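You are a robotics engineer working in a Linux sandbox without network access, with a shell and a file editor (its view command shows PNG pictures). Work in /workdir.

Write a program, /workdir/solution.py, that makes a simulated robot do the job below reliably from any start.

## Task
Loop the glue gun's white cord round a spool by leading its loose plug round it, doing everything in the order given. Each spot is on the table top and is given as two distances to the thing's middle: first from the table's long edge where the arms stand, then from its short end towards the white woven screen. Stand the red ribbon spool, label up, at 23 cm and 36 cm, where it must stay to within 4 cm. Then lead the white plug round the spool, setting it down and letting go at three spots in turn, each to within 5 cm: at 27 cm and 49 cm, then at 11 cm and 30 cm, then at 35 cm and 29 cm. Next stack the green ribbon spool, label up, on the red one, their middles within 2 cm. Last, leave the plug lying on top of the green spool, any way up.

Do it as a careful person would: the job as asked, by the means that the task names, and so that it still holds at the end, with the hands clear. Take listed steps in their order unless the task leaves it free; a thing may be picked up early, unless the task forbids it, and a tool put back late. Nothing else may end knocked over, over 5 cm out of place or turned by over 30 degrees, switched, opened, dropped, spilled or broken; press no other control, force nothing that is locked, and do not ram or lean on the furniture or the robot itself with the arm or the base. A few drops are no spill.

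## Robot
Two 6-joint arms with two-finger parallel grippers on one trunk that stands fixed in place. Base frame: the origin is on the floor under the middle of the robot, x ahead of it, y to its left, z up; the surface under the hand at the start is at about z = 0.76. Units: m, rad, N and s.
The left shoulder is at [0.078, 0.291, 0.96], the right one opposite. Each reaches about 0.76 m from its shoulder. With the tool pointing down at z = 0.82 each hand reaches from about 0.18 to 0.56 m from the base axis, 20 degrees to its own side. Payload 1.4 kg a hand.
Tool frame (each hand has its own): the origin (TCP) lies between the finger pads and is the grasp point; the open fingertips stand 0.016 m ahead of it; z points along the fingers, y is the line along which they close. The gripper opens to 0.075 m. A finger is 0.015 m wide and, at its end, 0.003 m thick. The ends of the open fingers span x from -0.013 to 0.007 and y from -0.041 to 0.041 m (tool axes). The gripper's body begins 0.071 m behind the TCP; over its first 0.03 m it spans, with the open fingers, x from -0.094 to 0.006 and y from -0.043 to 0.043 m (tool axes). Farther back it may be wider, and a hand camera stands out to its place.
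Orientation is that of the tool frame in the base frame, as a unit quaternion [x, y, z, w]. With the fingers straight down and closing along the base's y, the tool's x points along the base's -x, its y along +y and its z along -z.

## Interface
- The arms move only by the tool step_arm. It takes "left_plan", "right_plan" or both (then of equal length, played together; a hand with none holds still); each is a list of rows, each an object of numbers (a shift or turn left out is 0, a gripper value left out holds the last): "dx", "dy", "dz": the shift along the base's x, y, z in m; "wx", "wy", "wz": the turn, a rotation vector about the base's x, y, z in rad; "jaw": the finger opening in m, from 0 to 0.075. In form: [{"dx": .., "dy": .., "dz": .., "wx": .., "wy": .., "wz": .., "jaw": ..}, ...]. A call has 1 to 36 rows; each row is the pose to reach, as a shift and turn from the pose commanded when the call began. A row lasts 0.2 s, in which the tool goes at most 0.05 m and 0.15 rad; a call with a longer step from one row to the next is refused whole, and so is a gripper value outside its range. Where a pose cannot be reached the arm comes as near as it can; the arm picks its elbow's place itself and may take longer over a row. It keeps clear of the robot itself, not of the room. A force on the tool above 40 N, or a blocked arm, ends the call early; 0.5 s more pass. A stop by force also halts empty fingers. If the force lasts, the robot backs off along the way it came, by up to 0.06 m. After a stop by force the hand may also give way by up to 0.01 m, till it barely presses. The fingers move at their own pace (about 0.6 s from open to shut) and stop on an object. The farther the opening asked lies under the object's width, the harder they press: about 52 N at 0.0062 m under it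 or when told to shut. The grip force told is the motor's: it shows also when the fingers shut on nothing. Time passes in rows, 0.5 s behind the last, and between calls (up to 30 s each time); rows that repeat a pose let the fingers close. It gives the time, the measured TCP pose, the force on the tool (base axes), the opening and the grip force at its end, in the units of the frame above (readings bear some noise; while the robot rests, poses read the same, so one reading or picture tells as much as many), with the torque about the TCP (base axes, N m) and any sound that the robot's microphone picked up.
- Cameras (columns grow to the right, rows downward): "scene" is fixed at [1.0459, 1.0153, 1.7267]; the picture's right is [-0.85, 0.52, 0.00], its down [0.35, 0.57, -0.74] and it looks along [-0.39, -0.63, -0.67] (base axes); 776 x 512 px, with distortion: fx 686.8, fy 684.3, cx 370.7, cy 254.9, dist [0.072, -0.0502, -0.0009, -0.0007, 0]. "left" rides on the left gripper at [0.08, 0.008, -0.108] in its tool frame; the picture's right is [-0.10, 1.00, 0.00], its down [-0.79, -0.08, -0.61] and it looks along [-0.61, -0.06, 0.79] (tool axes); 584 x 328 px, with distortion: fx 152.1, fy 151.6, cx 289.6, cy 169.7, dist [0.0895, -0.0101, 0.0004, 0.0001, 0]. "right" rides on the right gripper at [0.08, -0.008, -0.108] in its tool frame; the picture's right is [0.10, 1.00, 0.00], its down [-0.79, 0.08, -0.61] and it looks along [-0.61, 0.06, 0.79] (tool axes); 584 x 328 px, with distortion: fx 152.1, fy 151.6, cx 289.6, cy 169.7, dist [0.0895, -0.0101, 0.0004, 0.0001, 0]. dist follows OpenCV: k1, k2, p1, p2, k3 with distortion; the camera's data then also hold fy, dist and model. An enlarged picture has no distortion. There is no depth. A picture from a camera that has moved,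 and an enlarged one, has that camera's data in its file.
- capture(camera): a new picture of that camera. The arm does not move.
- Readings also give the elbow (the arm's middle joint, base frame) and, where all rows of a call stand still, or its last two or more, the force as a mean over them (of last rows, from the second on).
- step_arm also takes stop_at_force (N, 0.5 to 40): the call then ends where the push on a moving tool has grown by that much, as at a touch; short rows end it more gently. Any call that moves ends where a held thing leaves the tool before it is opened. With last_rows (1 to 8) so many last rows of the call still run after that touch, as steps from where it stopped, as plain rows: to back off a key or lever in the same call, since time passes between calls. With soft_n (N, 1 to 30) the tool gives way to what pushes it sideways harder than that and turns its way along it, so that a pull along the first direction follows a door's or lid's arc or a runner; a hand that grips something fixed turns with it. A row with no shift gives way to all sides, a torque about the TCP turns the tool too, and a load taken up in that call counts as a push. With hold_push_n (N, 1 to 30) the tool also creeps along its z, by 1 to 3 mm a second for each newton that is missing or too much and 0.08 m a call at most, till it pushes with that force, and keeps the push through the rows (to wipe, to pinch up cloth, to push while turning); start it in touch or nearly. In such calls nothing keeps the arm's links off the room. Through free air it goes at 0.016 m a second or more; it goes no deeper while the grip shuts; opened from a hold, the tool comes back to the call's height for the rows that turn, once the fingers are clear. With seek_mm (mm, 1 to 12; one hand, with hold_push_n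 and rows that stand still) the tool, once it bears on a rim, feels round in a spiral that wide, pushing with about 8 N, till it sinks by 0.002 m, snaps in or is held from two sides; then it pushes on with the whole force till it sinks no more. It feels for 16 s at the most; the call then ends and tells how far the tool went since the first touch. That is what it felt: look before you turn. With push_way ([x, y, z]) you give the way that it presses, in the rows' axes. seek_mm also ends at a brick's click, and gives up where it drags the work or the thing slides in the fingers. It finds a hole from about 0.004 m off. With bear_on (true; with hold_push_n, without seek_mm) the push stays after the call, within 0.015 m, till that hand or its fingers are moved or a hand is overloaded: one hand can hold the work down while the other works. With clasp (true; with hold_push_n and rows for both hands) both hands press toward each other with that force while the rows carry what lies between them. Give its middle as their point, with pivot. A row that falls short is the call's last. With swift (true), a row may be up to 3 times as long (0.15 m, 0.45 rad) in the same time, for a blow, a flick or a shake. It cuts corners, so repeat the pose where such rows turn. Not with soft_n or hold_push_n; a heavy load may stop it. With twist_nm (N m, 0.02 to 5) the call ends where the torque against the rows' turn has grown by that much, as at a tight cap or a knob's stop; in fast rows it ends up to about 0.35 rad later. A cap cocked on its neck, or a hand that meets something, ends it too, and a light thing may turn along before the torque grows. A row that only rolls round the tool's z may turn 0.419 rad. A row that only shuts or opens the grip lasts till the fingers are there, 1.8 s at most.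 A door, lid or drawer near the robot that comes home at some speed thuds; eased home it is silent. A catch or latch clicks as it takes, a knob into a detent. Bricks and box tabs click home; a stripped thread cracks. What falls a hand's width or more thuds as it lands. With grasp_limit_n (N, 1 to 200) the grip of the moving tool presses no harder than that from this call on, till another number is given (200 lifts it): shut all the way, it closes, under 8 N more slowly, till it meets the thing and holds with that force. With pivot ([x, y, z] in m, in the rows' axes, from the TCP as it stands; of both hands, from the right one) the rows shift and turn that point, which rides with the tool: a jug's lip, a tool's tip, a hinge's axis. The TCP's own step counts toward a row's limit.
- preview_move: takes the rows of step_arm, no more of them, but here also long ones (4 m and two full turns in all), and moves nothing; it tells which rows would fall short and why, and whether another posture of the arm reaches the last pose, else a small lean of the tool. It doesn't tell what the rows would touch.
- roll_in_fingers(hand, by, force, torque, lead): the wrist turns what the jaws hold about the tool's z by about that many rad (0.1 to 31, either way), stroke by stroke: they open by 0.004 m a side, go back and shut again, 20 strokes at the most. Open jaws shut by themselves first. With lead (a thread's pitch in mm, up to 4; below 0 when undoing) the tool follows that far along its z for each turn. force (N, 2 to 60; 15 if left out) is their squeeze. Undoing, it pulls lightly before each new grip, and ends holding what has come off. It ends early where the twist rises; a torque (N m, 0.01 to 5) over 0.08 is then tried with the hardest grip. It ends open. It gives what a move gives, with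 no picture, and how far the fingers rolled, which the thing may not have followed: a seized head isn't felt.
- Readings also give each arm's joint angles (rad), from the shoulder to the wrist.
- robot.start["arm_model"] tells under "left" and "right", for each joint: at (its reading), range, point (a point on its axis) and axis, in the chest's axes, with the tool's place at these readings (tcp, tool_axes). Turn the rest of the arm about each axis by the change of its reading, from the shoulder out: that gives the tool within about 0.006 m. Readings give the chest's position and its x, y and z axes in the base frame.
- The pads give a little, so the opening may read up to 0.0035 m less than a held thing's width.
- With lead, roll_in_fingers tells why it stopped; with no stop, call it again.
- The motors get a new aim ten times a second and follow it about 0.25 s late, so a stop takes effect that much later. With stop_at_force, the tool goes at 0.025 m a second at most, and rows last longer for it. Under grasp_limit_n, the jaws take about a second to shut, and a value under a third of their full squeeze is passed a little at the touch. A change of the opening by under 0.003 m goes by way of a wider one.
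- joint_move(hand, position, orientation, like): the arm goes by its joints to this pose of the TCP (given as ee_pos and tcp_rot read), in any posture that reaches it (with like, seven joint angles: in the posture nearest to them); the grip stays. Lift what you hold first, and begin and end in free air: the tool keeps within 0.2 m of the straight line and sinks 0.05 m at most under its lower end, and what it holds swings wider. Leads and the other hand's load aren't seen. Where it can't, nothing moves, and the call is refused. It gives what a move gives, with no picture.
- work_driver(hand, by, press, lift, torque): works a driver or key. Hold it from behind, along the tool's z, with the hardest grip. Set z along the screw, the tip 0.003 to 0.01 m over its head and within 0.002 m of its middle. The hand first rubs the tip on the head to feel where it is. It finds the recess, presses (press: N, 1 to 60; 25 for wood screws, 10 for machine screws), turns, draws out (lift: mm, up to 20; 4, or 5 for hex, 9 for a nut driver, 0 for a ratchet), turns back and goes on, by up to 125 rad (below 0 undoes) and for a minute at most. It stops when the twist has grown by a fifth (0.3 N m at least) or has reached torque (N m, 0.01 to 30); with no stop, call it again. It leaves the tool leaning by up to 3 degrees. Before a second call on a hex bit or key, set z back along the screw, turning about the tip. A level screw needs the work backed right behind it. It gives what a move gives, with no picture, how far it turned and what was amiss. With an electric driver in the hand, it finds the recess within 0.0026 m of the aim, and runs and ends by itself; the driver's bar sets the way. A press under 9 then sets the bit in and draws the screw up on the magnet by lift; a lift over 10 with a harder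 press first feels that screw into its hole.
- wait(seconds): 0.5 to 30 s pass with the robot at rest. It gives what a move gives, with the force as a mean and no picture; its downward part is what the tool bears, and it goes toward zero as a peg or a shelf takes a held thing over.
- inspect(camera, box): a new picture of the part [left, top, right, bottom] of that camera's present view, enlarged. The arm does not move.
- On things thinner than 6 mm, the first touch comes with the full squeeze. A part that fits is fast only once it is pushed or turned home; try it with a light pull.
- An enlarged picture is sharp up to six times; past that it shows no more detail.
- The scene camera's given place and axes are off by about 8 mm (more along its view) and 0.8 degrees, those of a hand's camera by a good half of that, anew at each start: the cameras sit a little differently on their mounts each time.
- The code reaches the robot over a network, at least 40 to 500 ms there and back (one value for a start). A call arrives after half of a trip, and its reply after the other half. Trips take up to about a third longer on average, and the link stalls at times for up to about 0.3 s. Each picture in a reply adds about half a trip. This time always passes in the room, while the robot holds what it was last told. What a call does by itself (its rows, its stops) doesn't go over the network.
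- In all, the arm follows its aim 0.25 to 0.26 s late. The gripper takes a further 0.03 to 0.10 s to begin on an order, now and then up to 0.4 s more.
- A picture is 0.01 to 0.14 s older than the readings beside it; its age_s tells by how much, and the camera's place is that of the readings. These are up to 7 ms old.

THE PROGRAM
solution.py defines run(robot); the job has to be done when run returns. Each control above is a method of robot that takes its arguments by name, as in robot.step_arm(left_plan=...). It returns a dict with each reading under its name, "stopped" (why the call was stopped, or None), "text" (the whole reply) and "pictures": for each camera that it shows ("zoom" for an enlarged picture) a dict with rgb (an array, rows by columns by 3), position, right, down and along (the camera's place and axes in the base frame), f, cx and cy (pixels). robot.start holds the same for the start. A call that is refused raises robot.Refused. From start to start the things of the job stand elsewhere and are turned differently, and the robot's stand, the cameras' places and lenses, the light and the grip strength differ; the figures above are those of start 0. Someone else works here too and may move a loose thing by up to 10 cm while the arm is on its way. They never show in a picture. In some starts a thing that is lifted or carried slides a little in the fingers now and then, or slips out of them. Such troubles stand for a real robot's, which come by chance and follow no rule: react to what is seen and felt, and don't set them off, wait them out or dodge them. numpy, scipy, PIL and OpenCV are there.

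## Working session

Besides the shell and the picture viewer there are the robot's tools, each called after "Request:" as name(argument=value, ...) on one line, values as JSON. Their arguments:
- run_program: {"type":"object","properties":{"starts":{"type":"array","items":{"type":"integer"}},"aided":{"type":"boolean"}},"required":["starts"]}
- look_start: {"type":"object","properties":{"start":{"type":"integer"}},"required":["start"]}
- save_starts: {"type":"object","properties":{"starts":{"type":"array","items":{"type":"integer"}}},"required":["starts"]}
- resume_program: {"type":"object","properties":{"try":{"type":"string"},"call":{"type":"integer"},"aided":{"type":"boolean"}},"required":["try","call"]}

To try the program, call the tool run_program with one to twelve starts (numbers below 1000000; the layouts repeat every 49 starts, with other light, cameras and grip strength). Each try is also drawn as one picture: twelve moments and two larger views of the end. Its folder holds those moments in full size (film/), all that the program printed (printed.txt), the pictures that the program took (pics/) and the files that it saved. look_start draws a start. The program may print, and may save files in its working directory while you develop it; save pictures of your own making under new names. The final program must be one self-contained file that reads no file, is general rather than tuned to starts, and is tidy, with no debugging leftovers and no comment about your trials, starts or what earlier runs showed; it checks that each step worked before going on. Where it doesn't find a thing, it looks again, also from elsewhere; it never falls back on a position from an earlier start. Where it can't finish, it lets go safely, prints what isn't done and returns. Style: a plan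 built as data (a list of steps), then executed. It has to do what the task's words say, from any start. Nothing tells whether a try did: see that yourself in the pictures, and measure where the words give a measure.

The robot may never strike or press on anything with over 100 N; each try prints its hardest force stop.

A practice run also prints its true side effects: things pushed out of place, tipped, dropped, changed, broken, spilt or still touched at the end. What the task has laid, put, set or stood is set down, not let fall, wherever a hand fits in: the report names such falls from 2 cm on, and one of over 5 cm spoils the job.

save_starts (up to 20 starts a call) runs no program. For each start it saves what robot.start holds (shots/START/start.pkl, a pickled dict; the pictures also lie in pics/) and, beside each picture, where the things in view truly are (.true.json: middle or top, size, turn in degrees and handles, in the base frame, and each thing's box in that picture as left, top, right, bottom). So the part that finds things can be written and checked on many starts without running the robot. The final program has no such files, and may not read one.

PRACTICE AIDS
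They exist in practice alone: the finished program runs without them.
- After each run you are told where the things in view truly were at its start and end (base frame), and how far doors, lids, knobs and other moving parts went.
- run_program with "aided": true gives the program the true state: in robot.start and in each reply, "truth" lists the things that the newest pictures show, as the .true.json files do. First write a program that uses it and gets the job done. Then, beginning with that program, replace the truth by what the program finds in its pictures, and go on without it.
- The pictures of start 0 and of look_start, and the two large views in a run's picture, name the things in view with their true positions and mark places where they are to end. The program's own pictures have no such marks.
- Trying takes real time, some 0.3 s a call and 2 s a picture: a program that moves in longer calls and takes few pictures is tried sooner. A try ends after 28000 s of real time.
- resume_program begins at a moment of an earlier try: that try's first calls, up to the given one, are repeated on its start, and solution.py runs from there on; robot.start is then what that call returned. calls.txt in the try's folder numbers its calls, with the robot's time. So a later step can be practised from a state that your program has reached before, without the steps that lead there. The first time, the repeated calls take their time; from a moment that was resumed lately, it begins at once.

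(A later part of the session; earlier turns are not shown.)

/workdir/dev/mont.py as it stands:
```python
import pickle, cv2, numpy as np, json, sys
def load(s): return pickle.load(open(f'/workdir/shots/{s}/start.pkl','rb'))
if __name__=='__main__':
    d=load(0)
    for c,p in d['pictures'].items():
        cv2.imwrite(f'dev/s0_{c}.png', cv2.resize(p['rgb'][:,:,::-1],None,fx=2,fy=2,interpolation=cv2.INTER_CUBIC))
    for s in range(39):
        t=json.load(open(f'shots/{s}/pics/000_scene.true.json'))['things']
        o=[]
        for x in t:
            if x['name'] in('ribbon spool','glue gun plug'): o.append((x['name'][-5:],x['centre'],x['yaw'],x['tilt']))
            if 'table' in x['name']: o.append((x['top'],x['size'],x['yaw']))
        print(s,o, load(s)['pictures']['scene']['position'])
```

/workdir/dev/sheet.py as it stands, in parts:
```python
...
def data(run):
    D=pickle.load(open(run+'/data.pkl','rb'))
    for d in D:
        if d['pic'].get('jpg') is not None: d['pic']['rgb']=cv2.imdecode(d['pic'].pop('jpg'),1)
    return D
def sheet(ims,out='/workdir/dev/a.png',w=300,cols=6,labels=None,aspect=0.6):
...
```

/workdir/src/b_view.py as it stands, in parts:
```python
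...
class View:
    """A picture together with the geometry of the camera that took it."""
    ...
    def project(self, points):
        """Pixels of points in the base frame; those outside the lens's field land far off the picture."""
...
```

View /workdir/dev/a.png

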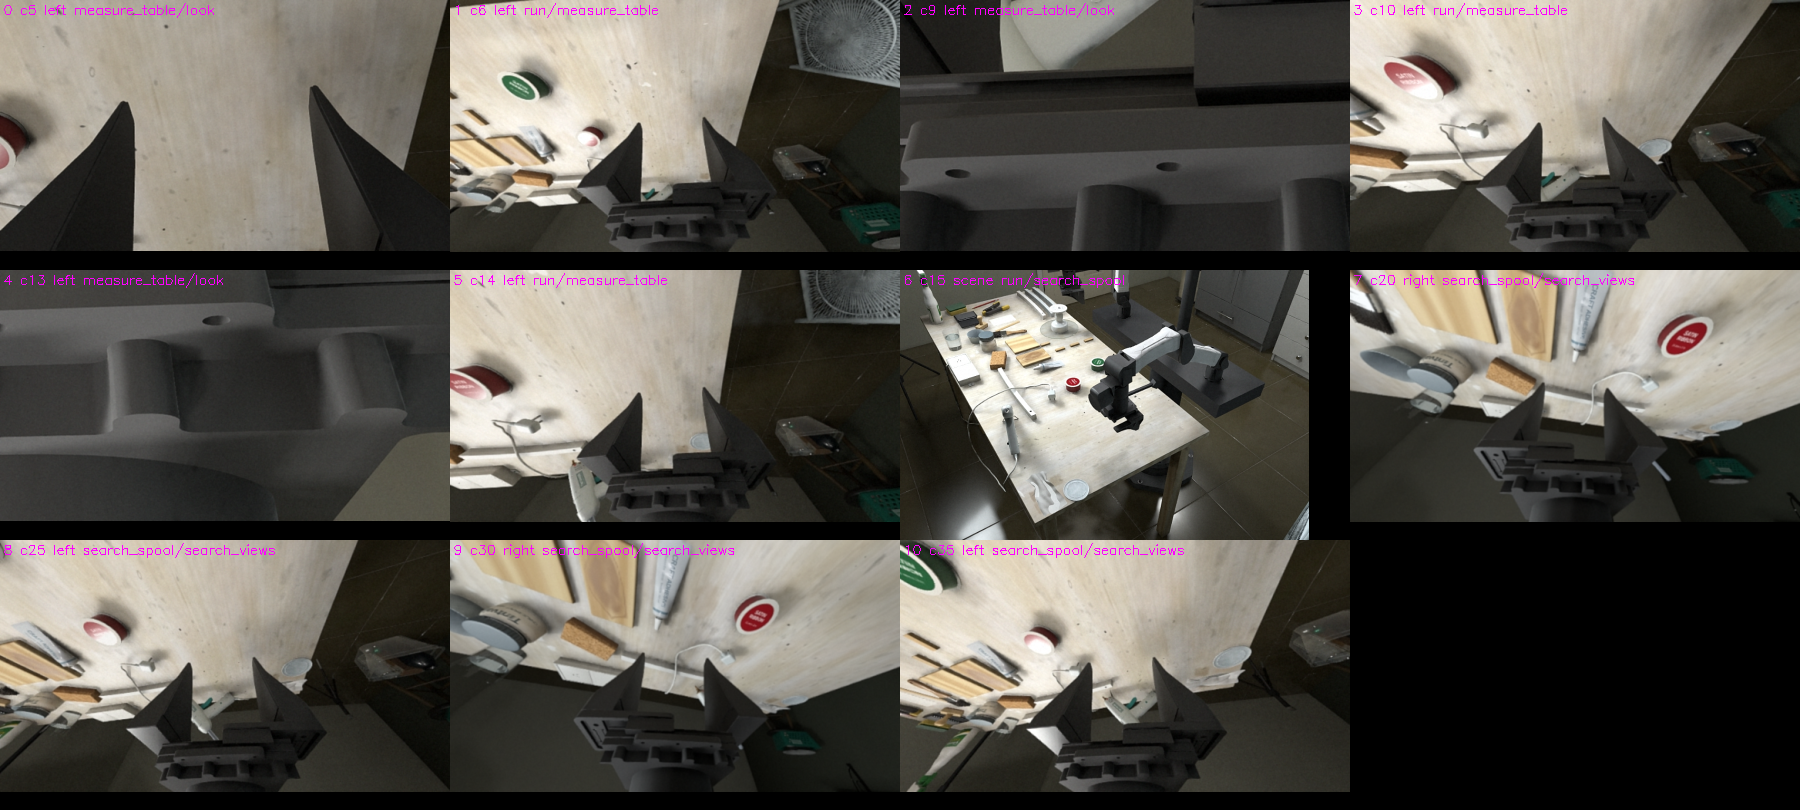

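```bash
cd /workdir; cat > dev/t.py <<'E'
from mont import *
from sheet import *
for f in ('a_head','b_view'): exec(open(f'/workdir/src/{f}.py').read())
FINGER=np.array([[0.016,0.0035,-0.006,0.007],[-0.004,0.008,-0.017,0.007],[-0.03,0.020,-0.035,0.007],[-0.052,0.030,-0.06,0.007],[-0.071,0.030,-0.09,0.007]])
D=data('/workdir/runs/009_start0'); D2=pickle.load(open('/workdir/runs/007_start0/data.pkl','rb'))
o=[]
for d,sh in ((D[1],[1.7,2.2,4.2]),(D[0],[1.7,2.2,4.2]),(D2[17],[1.7,2.2,4.2]),(D[7],[-1.9,-2.2,-0.4])):
    P,R=d['pose']; v=View(d['pic'],R@np.array(sh)/1000); im=cv2.resize(d['pic']['rgb'],None,fx=1.6,fy=1.6,interpolation=cv2.INTER_CUBIC)
    im=(255*(im/255.)**0.6).astype(np.uint8); w=d['opening']/2
    parts=[]
    for s in(-1,1):
        secs=[[(x,s*(w+t),z) for x in(a,b) for t in(0,th)] for z,th,a,b in FINGER]
        parts+=[secs[i]+secs[i+1] for i in range(len(secs)-1)]
    parts.append([(x,y,z) for x in(-0.094,0.007) for y in(-0.062,0.062) for z in(-0.06,-0.1)])
    for p in parts:
        q=((v.project(P+np.array(p)@R.T)+0.5)*1.6).astype(np.int32); q=q[q[:,0]>-5000]
        if len(q): cv2.polylines(im,[cv2.convexHull(q)],True,(255,255,0),1)
    o.append(im)
sheet(o,w=900,cols=2,aspect=0.56)
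E
cd dev; python3 t.py
```

```text
(no output)
```

View /workdir/dev/a.png

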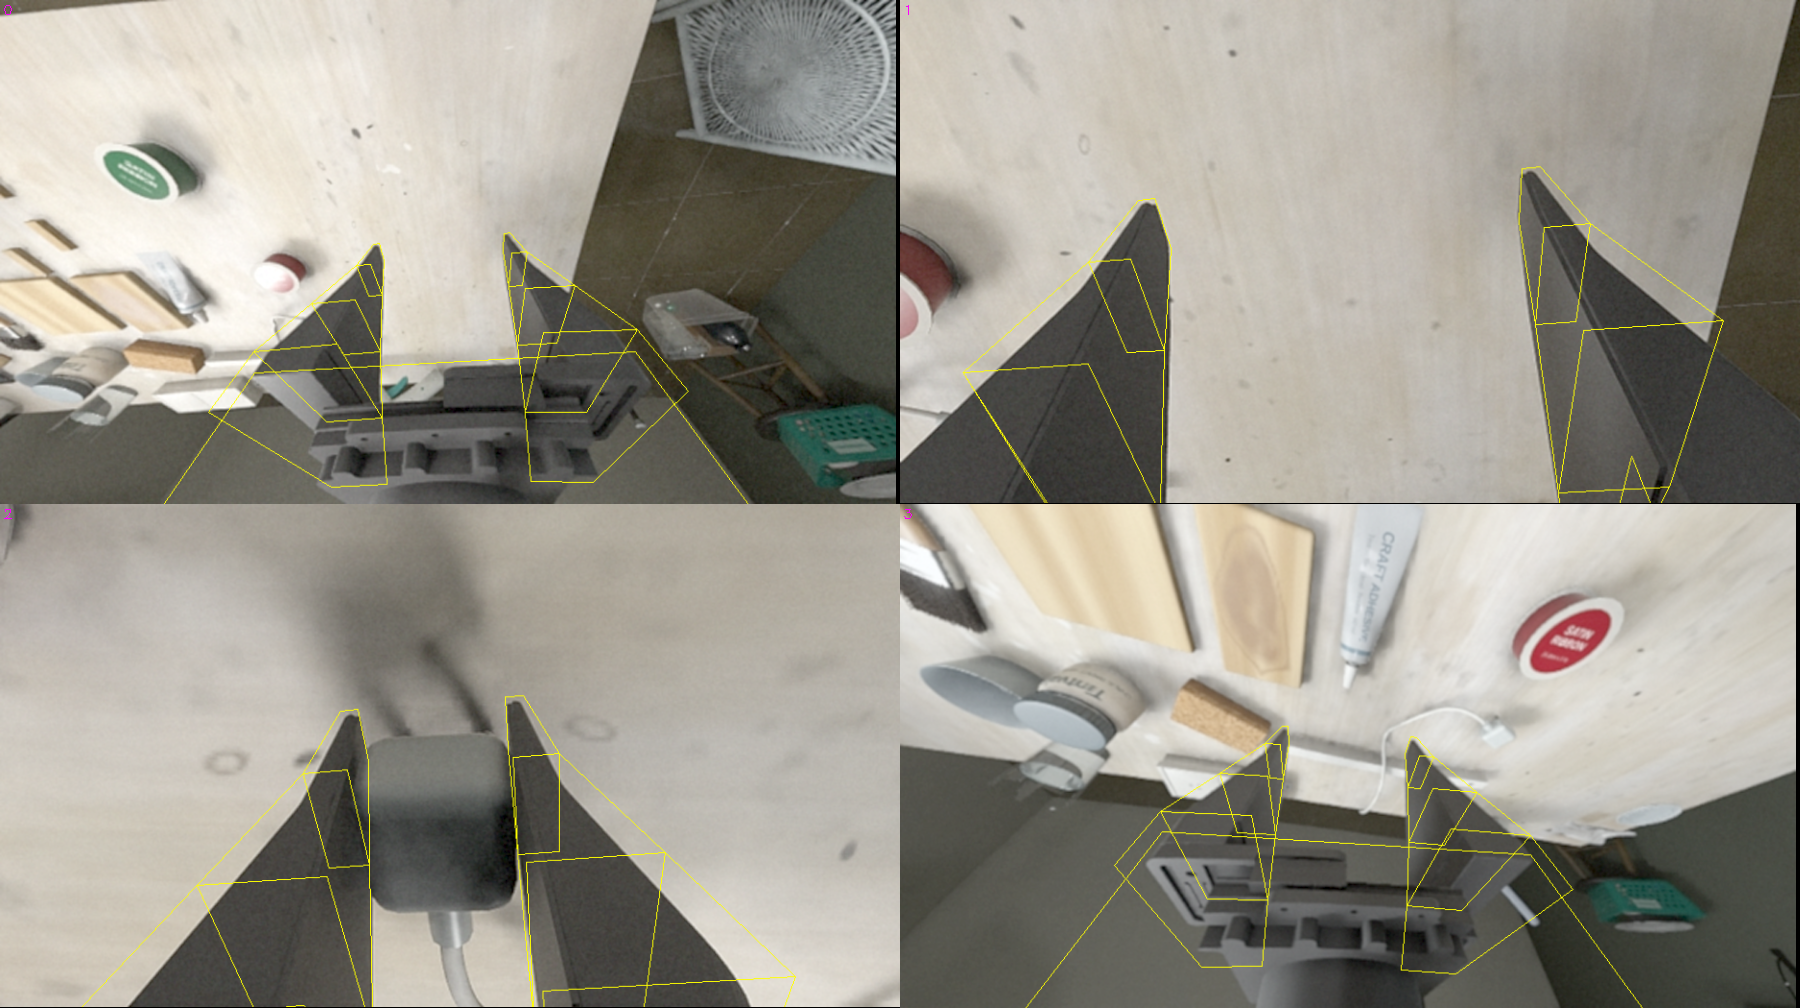

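```bash
cd /workdir && ls && ls src dev runs && cat src/a_head.py src/b_view.py
```

```text
dev
pics
runs
shots
solution.py
src
start0
dev:
a.png
exp1.py
exp2.py
exp3.py
kin.py
lib0.py
lib1.py
lib2.py
m0.png
m1.png
m2.png
m2.py
m3.png
mont.py
reach.py
rec.py
s0_left.png
s0_right.png
s0_scene.png
sheet.py
t.py
tv.py

runs:
004_start9
005_start0
005_start25
005_start8
006_start0
007_start0
008_start1
009_start0

src:
a_head.py
b_view.py
d_arm.py
e_job.py
"""Loop the glue gun's cord round the red spool, stack the green spool on it and lay the plug on top."""
from collections import namedtuple

import cv2
import numpy as np
from scipy import ndimage
from scipy.spatial.transform import Rotation

UP = np.array([0.0, 0.0, 1.0])
FLAT = np.array([1.0, 1.0, 0.0])
TABLE_Z = 0.76
TRAVEL_Z = 0.875  # the hand's lowest point stays above this between places
PLINTH_X = 0.15  # the robot's own plinth ends here

# Sizes of the things, in metres.
SPOOL_RADIUS, LABEL_RADIUS, SPOOL_HEIGHT = 0.035, 0.028, 0.034

# The hand, in its tool frame.
OPEN = 0.075
FINGERTIP = np.array([0.007, 0.0, 0.016])


def unit(v):
    return v / np.linalg.norm(v, axis=-1, keepdims=True)


def gap(a, b):
    """Distance between places, seen from above."""
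    return np.linalg.norm((np.asarray(a) - b)[..., :2], axis=-1)


def at_height(point, z):
    return np.array([point[0], point[1], z])


def wrap(angle):
    return (angle + np.pi) % (2 * np.pi) - np.pi


def heading(v):
    return np.arctan2(v[..., 1], v[..., 0])


def turn_z(angle):
    return Rotation.from_rotvec(np.multiply.outer(angle, UP)).as_matrix()


# ---------------------------------------------------------------- seeing

class View:
    """A picture together with the geometry of the camera that took it."""

    def __init__(self, picture, shift=0.0):
        self.rgb = picture["rgb"].astype(np.float32)
        self.position = np.array(picture["position"]) + shift
        self.axes = np.array([picture["right"], picture["down"], picture["along"]])
        self.focal = np.array([picture["f"], picture.get("fy", picture["f"])])
        self.centre = np.array([picture["cx"], picture["cy"]])
        self.dist = np.array(picture.get("dist", np.zeros(5)), float)
        self.size = np.array(self.rgb.shape[1::-1])

    def project(self, points):
        """Pixels of points in the base frame; those outside the lens's field land far off the picture."""
        local = (points - self.position) @ self.axes.T
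        x, y = np.moveaxis(local[..., :2] / np.maximum(local[..., 2:], 1e-6), -1, 0)
        r2 = x * x + y * y
        k1, k2, p1, p2, k3 = self.dist
        scale = 1 + r2 * (k1 + r2 * (k2 + r2 * k3))
        bent = np.stack([x * scale + 2 * p1 * x * y + p2 * (r2 + 2 * x * x),
                         y * scale + 2 * p2 * x * y + p1 * (r2 + 2 * y * y)], -1)
        field = 1.1 * np.sum((np.maximum(abs(self.centre), abs(self.size - self.centre)) / self.focal) ** 2)
        return np.where((r2 < field)[..., None], bent * self.focal + self.centre, -1e4)

    def rays(self, pixels):
        flat = (np.reshape(pixels, (-1, 1, 2)) - self.centre) / self.focal
        flat = cv2.undistortPoints(flat, np.eye(3), self.dist)[:, 0]
        return unit(np.c_[flat, np.ones(len(flat))] @ self.axes).reshape(np.shape(pixels)[:-1] + (3,))

    def at_level(self, point, z):
        """Where the line of sight through a point meets the level z."""
        return self.position + (point - self.position) * (z - self.position[2]) / (point[..., 2:] - self.position[2])

    def sample(self, points):
        """The picture resampled at a grid of points, and which of them it shows."""
        pixels = self.project(points).astype(np.float32)
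        shown = ((pixels >= 0) & (pixels <= self.size - 1)).all(-1)
        return cv2.remap(self.rgb, pixels, None, cv2.INTER_LINEAR, borderMode=cv2.BORDER_REPLICATE), shown

    def from_above(self, centre, half, step):
        """The level of centre seen from above, rows along x and columns along y: picture, shown, points."""
        x, y = (np.arange(-round(h / step), round(h / step) + 1) * step for h in np.broadcast_to(half, 2))
        points = centre + np.stack(np.meshgrid(x, y, [0.0], indexing="ij"), -1)[:, :, 0]
        return (*self.sample(points), points)


def blur(image, sigma):
    return cv2.GaussianBlur(image.astype(np.float32), (0, 0), sigma)


def correlate(image, kernel):
    return cv2.filter2D(image.astype(np.float32), -1, kernel.astype(np.float32), borderType=cv2.BORDER_CONSTANT)


def table_colour(view):
    """The colour of the bare table top in this picture."""
    rgb, shown, _ = view.from_above(np.array([0.45, 0.0, TABLE_Z]), (0.2, 0.3), 0.005)
    pixels = rgb[shown] if shown.sum() > 50 else view.rgb.reshape(-1, 3)
    light = pixels.sum(1)
    return np.median(pixels[light >= np.percentile(light, 40)], axis=0)


def find_edge(points, weight, inward, spread=0.12):
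    """The straight line through the most edge points, as (point on it, inward normal), or None."""
    best = (0.0, None, None)
    for angle in np.arange(-spread, spread, 0.003):
        normal = turn_z(angle) @ inward
        offsets = points @ normal
        votes, bins = np.histogram(offsets, np.arange(-1.5, 1.5, 0.002), weights=weight)
        votes = ndimage.uniform_filter1d(votes, 3) * 3
        if votes.max() > best[0]:
            best = (votes.max(), normal, bins[votes.argmax()] + 0.001)
    support, normal, offset = best
    if support < 0.15:
        return None
    on_line = points[abs(points @ normal - offset) < 0.004]
    middle = on_line.mean(0)
    across = np.r_[np.linalg.svd((on_line - middle)[:, :2], full_matrices=False)[2][1], 0.0]
    return middle, across * np.sign(across @ inward), support


def table_edges(view, inwards):
    """The table top's edges that face the given ways."""
    step = 0.003
    rgb, shown, points = view.from_above(np.array([0.55, -0.1, TABLE_Z]), (0.55, 0.9), step)
    tone = np.log(blur(rgb, 1.0) + 8) - np.log(table_colour(view) + 8)
    light = tone.mean(2)
    like_table = shown & (light > -0.75) & (np.ptp(tone, axis=2) < 0.22)
    edges = []
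    for inward in inwards:
        axis, sign = int(abs(inward[1])), int(inward.sum())
        rise = sign * np.gradient(light, axis=axis)
        inside = np.roll(ndimage.uniform_filter1d(like_table * 1.0, 13, axis), -9 * sign, axis)
        outside = np.roll(ndimage.uniform_filter1d(light, 9, axis), 6 * sign, axis)
        crest = (rise > 0.035) & (rise >= ndimage.maximum_filter1d(rise, 5, axis))
        crest &= (inside > 0.9) & (outside < np.roll(light, -4 * sign, axis) - 0.2)
        crest &= ndimage.binary_erosion(shown, iterations=3)
        edges.append(find_edge(points[crest], np.full(crest.sum(), step), inward))
    return edges


def colour_share(rgb, white, colour):
    """How red or green each pixel is, from 0 to 1."""
    r, g, b = np.moveaxis(rgb / white, -1, 0)
    if colour == "red":
        return np.clip(((r - np.maximum(g, b)) / (r + 0.1) - 0.12) / 0.2, 0, 1)
    return np.clip(((g - np.maximum(r, b - 0.03)) / (g + 0.1) - 0.04) / 0.1, 0, 1)


def ring(inner, outer):
    """An averaging kernel over a ring, radii in pixels."""
    n = int(outer) + 2
    radius = np.hypot(*np.mgrid[-n:n + 1, -n:n + 1])
    kernel = np.clip(radius - inner + 0.5, 0, 1) * np.clip(outer - radius + 0.5, 0, 1)
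    return kernel / kernel.sum()


def spot_spool(view, colour, white, centre, half):
    """Rough middle of the top of the spool of this colour within half of centre, or None."""
    step = 0.003
    rgb, shown, points = view.from_above(centre, half, step)
    share = colour_share(rgb, white, colour) * shown
    score = correlate(share, ring(-1, 0.028 / step)) - 2 * correlate(share, ring(0.075 / step, 0.09 / step))
    best = np.unravel_index(score.argmax(), score.shape)
    return points[best] if score[best] > 0.3 else None


def edge_tensor(rgb, sigma, floor):
    """Strength of edges (0 to 1) times cos and sin of twice their normal's angle, and the strength itself."""
    tone = np.log(blur(rgb, sigma) + 10)
    tone = np.dstack([tone.mean(2), 2 * (tone[..., 2] - tone[..., 0])])
    a, b = np.gradient(tone, axis=(0, 1))
    aa, bb, ab = (a * a).sum(2), (b * b).sum(2), (a * b).sum(2)
    norm = aa + bb + floor ** 2
    return (aa - bb) / norm, 2 * ab / norm, (aa + bb) / norm


def measure_spool(view, colour, white, guess):
    """Middle of a spool's top from its label and rim, whose size gives the distance; None if they don't show."""
    step = 0.0007
    rgb, shown, points = view.from_above(guess, 0.075, step)
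    cos2, sin2, _ = (part * shown for part in edge_tensor(rgb, 1.2, 0.02))
    share = colour_share(rgb, white, colour) * shown
    best = (0.0, None, None)
    for scale in np.arange(0.82, 1.2, 0.01):
        label, rim = LABEL_RADIUS * scale / step, SPOOL_RADIUS * scale / step
        score = 0.5 * (correlate(share, ring(label - 5, label - 2)) - correlate(share, ring(label + 2, rim - 2)))
        for radius, weight in ((label, 0.7), (rim, 0.3)):
            kernel = ring(radius - 0.7, radius + 0.7)
            n = len(kernel) // 2
            angle = 2 * np.arctan2(*np.mgrid[-n:n + 1, -n:n + 1][::-1])
            score += weight * (correlate(cos2, kernel * np.cos(angle)) + correlate(sin2, kernel * np.sin(angle)))
        if score.max() > best[0]:
            best = (score.max(), points[np.unravel_index(score.argmax(), score.shape)], scale)
    score, middle, scale = best
    if score < 0.3:
        return None
    return view.position + (middle - view.position) / scale, score


def camera_shift(view, pos, rot, opening):
    """How far a hand camera truly sits from its stated place (tool axes), judged by the fingertips; or None."""
    step, n = 0.00025, 28
    middle = pos + rot @ FINGERTIP
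    sight = unit(middle - view.position)
    across = unit(rot[:, 1] - sight * (sight @ rot[:, 1]))
    back = np.cross(across, sight) * -np.sign(np.cross(across, sight) @ rot[:, 0])
    rows, cols = np.mgrid[-n:n + 1, -n:n + 1] * step
    tips, strengths = [], []
    for side in (-1, 1):
        nominal = middle + side * rot[:, 1] * (opening / 2 + 0.001)
        a, b = np.mgrid[-90:91, -90:91] * step
        points = nominal + a[..., None] * back + side * b[..., None] * across
        light = np.log(blur(view.sample(points)[0].mean(2), 1.0) + 10)
        inside = (rows > 0) & (cols > -0.0009 - 0.1 * rows) & (cols < 0.0011 + 0.62 * rows)
        outside = ndimage.binary_dilation(inside, iterations=7) & ~inside
        score = correlate(light, outside / outside.sum() - inside / inside.sum())[n:-n, n:-n]
        best = np.unravel_index(score.argmax(), score.shape)
        tips.append(points[n:-n, n:-n][best])
        strengths.append(score[best])
    apart = tips[1] - tips[0]
    scale = (opening + 0.002) / np.linalg.norm(apart)
    if min(strengths) < 0.5 or abs(scale - 1) > 0.1 or abs(unit(apart) @ back) > 0.04:
        return None
    return rot.T @ (middle - view.position - scale * (np.mean(tips, 0) - view.position))
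```

```bash
cd /workdir && cat src/d_arm.py
```

```text
# ---------------------------------------------------------------- moving

def tool_rotation(bearing, pitch, yaw, roll):
    """Tool orientation from the arm's bearing and its wrist angles; all zero is fingers down, camera behind."""
    bearing, pitch, yaw, roll = np.broadcast_arrays(bearing, pitch, yaw, roll)
    lean = Rotation.from_euler("ZYX", np.stack([bearing, -pitch, yaw], -1).reshape(-1, 3)).as_matrix()
    return (lean @ np.diag([-1.0, 1.0, -1.0]) @ turn_z(roll.ravel() * 1.0)).reshape(roll.shape + (3, 3))


def hand_outline(opening):
    """Points on the outside of the fingers, the gripper's body and the camera, in the tool frame."""
    fingers = [(x, side * (opening / 2 + thick), z) for side in (-1, 1)
               for z, thick, xs in ((0.016, 0.003, (-0.013, 0.007)), (-0.01, 0.007, (-0.025, 0.007)),
                                    (-0.04, 0.016, (-0.05, 0.007)), (-0.065, 0.026, (-0.09, -0.04, 0.007)))
               for x in xs]
    camera = [np.array([0.08, 0.0, -0.108]) + d for d in np.r_[np.eye(3), -np.eye(3)] * [0.017, 0.025, 0.017]]
    return np.array(fingers + camera + [(0.04, 0.0, -0.11), (0.006, 0.0, -0.071), (-0.094, 0.0, -0.071)])


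class Reach:
    """Closed-form kinematics of one arm, from the robot's own description of it."""

    def __init__(self, model, chest):
        joints = [0, 1, 3, 4, 5, 6]
        points, axes = np.array(model["point"])[joints] + chest, np.array(model["axis"])[joints]
        tcp, rot = np.array(model["tcp"]) + chest, np.array(model["tool_axes"]).T
        wrist = points[5] + axes[5] * ((points[4] - points[5]) @ axes[5])
        self.base = at_height(points[0], points[1, 2])
        self.stand_off = gap(points[1], self.base)
        self.links = np.linalg.norm(np.diff([*points[1:4], wrist], axis=0), axis=1)
        self.wrist = rot.T @ (wrist - tcp)
        ranges = np.array(model["range"])[joints[1:]]
        self.limits = ranges + (self.joints(tcp, rot)[0] - np.array(model["at"])[joints[1:]])[:, None]
        self.limits[3:] = np.diff(ranges[3:]) / 2 * [-1, 1]

    def wrist_angles(self, pos, rot):
        """Bearing, pitch, yaw and roll, as tool_rotation takes them."""
        z, x = rot[..., 2], rot[..., 0]
        out = unit((pos + rot @ self.wrist - self.base) * FLAT)
        pitch = np.arctan2((z * out).sum(-1), -z[..., 2])
        yaw = np.arcsin(np.clip((z * np.cross(UP, out)).sum(-1), -1, 1))
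        back = -out * np.cos(pitch)[..., None] - UP * np.sin(pitch)[..., None]
        roll = np.arctan2((np.cross(back, x) * z).sum(-1), (back * x).sum(-1))
        return np.stack([heading(out), pitch, yaw, roll], -1)

    def joints(self, pos, rot):
        """Shoulder, elbow and the three wrist joints for tool poses, and the span from shoulder to wrist."""
        _, pitch, yaw, roll = np.moveaxis(self.wrist_angles(pos, rot), -1, 0)
        upper, fore, link = self.links
        wrist = pos + rot @ self.wrist
        out = gap(wrist, self.base) - self.stand_off - link * np.sin(pitch)
        rise = wrist[..., 2] - self.base[2] + link * np.cos(pitch)
        span = np.hypot(out, rise)
        bend = np.arccos(np.clip((span ** 2 - upper ** 2 - fore ** 2) / (2 * upper * fore), -1, 1))
        shoulder = np.arctan2(out, rise) - np.arctan2(fore * np.sin(bend), upper + fore * np.cos(bend))
        return np.stack([shoulder, bend, np.pi - pitch - shoulder - bend, yaw, roll], -1), span

    def spare(self, pos, rot):
        """Reach left over at these tool poses; negative where a pose is out of reach or near a joint's end."""
        q, span = self.joints(pos, rot)
        free = ((q > self.limits[:, 0] + 0.08) & (q < self.limits[:, 1] - 0.08)).all(-1)
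        free &= (abs(q[..., 3]) < 0.9) & (span > 0.15)
        return np.where(free, self.links[:2].sum() - span, -1.0)

    def within_reach(self, pos, rot):
        """The pose's place, drawn towards the shoulder as far as the arm's length demands."""
        for _ in range(4):
            excess = self.joints(pos, rot)[1] - self.links[:2].sum() + 0.008
            pos = pos - max(excess, 0.0) * unit((pos + rot @ self.wrist - self.base) * FLAT)
        return pos

    def facing(self, pos, pitch=0.0, roll=0.0):
        """The orientation that leans the fingers outwards by pitch at this place."""
        rot = tool_rotation(heading(pos - self.base), pitch, 0.0, roll)
        return tool_rotation(heading(pos + rot @ self.wrist - self.base), pitch, 0.0, roll)


class Hand:
    """One arm with its gripper and camera."""

    def __init__(self, link, name):
        start = link.robot.start
        self.link, self.name = link, name
        self.reach = Reach(start["arm_model"][name], np.array(start["chest position"]))
        self.aim = self.pose()
        self.lens = View(start["pictures"][name])
        pos, rot = self.aim
        self.mount = rot.T @ (self.lens.position - pos), self.lens.axes @ rot
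        self.shifts = []

    def pose(self):
        reading = self.link.reading
        return np.array(reading[f"{self.name}_ee_pos"]), Rotation.from_quat(reading[f"{self.name}_tcp_rot"]).as_matrix()

    def opening(self):
        return self.link.reading[f"{self.name}_opening"]

    def send(self, rows, **options):
        self.link.reading = self.link.robot.step_arm(**{f"{self.name}_plan": rows}, **options)
        return not self.link.reading["stopped"]

    def follow(self, poses, step=0.03, jaw=None):
        """Move through the poses, turning by the wrist's own angles; False if the move was stopped or fell short."""
        way, (pos0, rot0) = [], self.aim
        for pos1, rot1 in poses:
            a0, a1 = self.reach.wrist_angles(pos0, rot0), self.reach.wrist_angles(pos1, rot1)
            fine = Rotation.from_matrix(tool_rotation(*np.linspace(a0, a1, 21).T))
            turn = 20 * (fine[1:] * fine[:-1].inv()).magnitude().max()
            count = int(np.ceil(max(np.linalg.norm(pos1 - pos0) / step, turn / 0.11, 1)))
            for part in np.linspace(0, 1, count + 1)[1:]:
                pos, rot = pos0 + part * (pos1 - pos0), tool_rotation(*(a0 + part * (a1 - a0)))
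                way.append((pos if step < 0.03 else self.reach.within_reach(pos, rot), rot))
            pos0, rot0 = pos1, rot1
        way.append(way[-1])
        while way:
            batch, way = way[:24], way[24:]
            rows = []
            for pos, rot in batch:
                values = np.r_[pos - self.aim[0], Rotation.from_matrix(rot @ self.aim[1].T).as_rotvec()]
                rows.append(dict(zip(("dx", "dy", "dz", "wx", "wy", "wz"), values.tolist())))
                if jaw is not None:
                    rows[-1]["jaw"] = jaw
            done = self.send(rows)
            self.aim = batch[-1]
            shift, turn = self.error(*self.aim)
            if not done or np.linalg.norm(shift) > 0.04 or turn.magnitude() > 0.2:
                self.aim = self.pose()
                return False
        return True

    def error(self, pos, rot):
        now_pos, now_rot = self.pose()
        return pos - now_pos, Rotation.from_matrix(rot @ now_rot.T)

    def shift(self, by, step=0.01):
        return self.follow([(self.aim[0] + by, self.aim[1])], step)

    def settle(self, pos, rot, tolerance=(0.003, 0.003, 0.003), tries=4):
        """Correct the aim until the readings agree with the pose, within a tolerance along each tool axis."""
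        for attempt in range(tries + 1):
            shift, turn = self.error(pos, rot)
            off = abs(shift @ rot) > tolerance
            if not off.any() and turn.magnitude() < 0.04:
                return True
            aim = self.aim[0] + 0.8 * rot @ (shift @ rot * np.where(off, 1.0, 0.5))
            if attempt == tries or np.linalg.norm(aim - pos) > 0.025:
                return False
            self.follow([(aim, turn.as_matrix() @ self.aim[1])], 0.01)

    def travel(self, pos, rot, jaw=None):
        """Go to a pose by way of the free air over the things on the table."""
        here, here_rot = self.aim
        poses = [(pos, rot)]
        if gap(here, pos) > 0.04 or self.error(pos, rot)[1].magnitude() > 0.3:
            for index, (p, r) in enumerate(((here, here_rot), (pos, rot))):
                lowest = (p + hand_outline(OPEN) @ r.T)[:, 2].min()
                over = p + UP * max(TRAVEL_Z - min(lowest, p[2] - 0.02), 0.0)
                poses.insert(index, (self.reach.within_reach(over, r), r))
        return self.follow(poses[:-1], jaw=jaw) & self.follow(poses[-1:], 0.02) if poses[1:] else self.follow(poses, 0.02, jaw)

    def set_jaw(self, opening, force=None):
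        self.send([{"jaw": opening}] * 2, **({"grasp_limit_n": force} if force else {}))

    def look(self, point=None, radius=None):
        """A picture from the hand camera; enlarged round a point if one is given."""
        pos, rot = self.pose()
        if point is None:
            picture = self.link.robot.capture(camera=self.name)["pictures"][self.name]
        else:
            self.lens.position, self.lens.axes = pos + rot @ self.mount[0], self.mount[1] @ rot.T
            picture = self.link.enlarge(self.name, self.lens, point, radius)
            if self.opening() > 0.05:
                shift = camera_shift(View(picture), pos, rot, self.opening())
                if shift is not None:
                    self.shifts.append(shift)
        return View(picture, rot @ np.median(self.shifts, axis=0) if self.shifts else 0.0)


class Link:
    """The robot and its latest readings."""

    def __init__(self, robot):
        self.robot, self.reading = robot, robot.start

    def enlarge(self, camera, lens, point, radius):
        """An enlarged picture of a ball round the point."""
        sight = unit(point - lens.position)
        side = unit(np.cross(sight, lens.axes[1]))
        pixels = lens.project(point + radius * np.array([side, -side, np.cross(sight, side), np.cross(side, sight)]))
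        middle, half = pixels.mean(0), np.ptp(pixels, axis=0) / 2
        half = lens.size / 2 * np.clip((2 * half / lens.size).max(), 1 / 6, 0.9)
        middle = np.clip(middle, half, lens.size - half)
        box = np.r_[np.ceil(middle - half), np.floor(middle + half)].astype(int).tolist()
        return self.robot.inspect(camera=camera, box=box)["pictures"]["zoom"]
```

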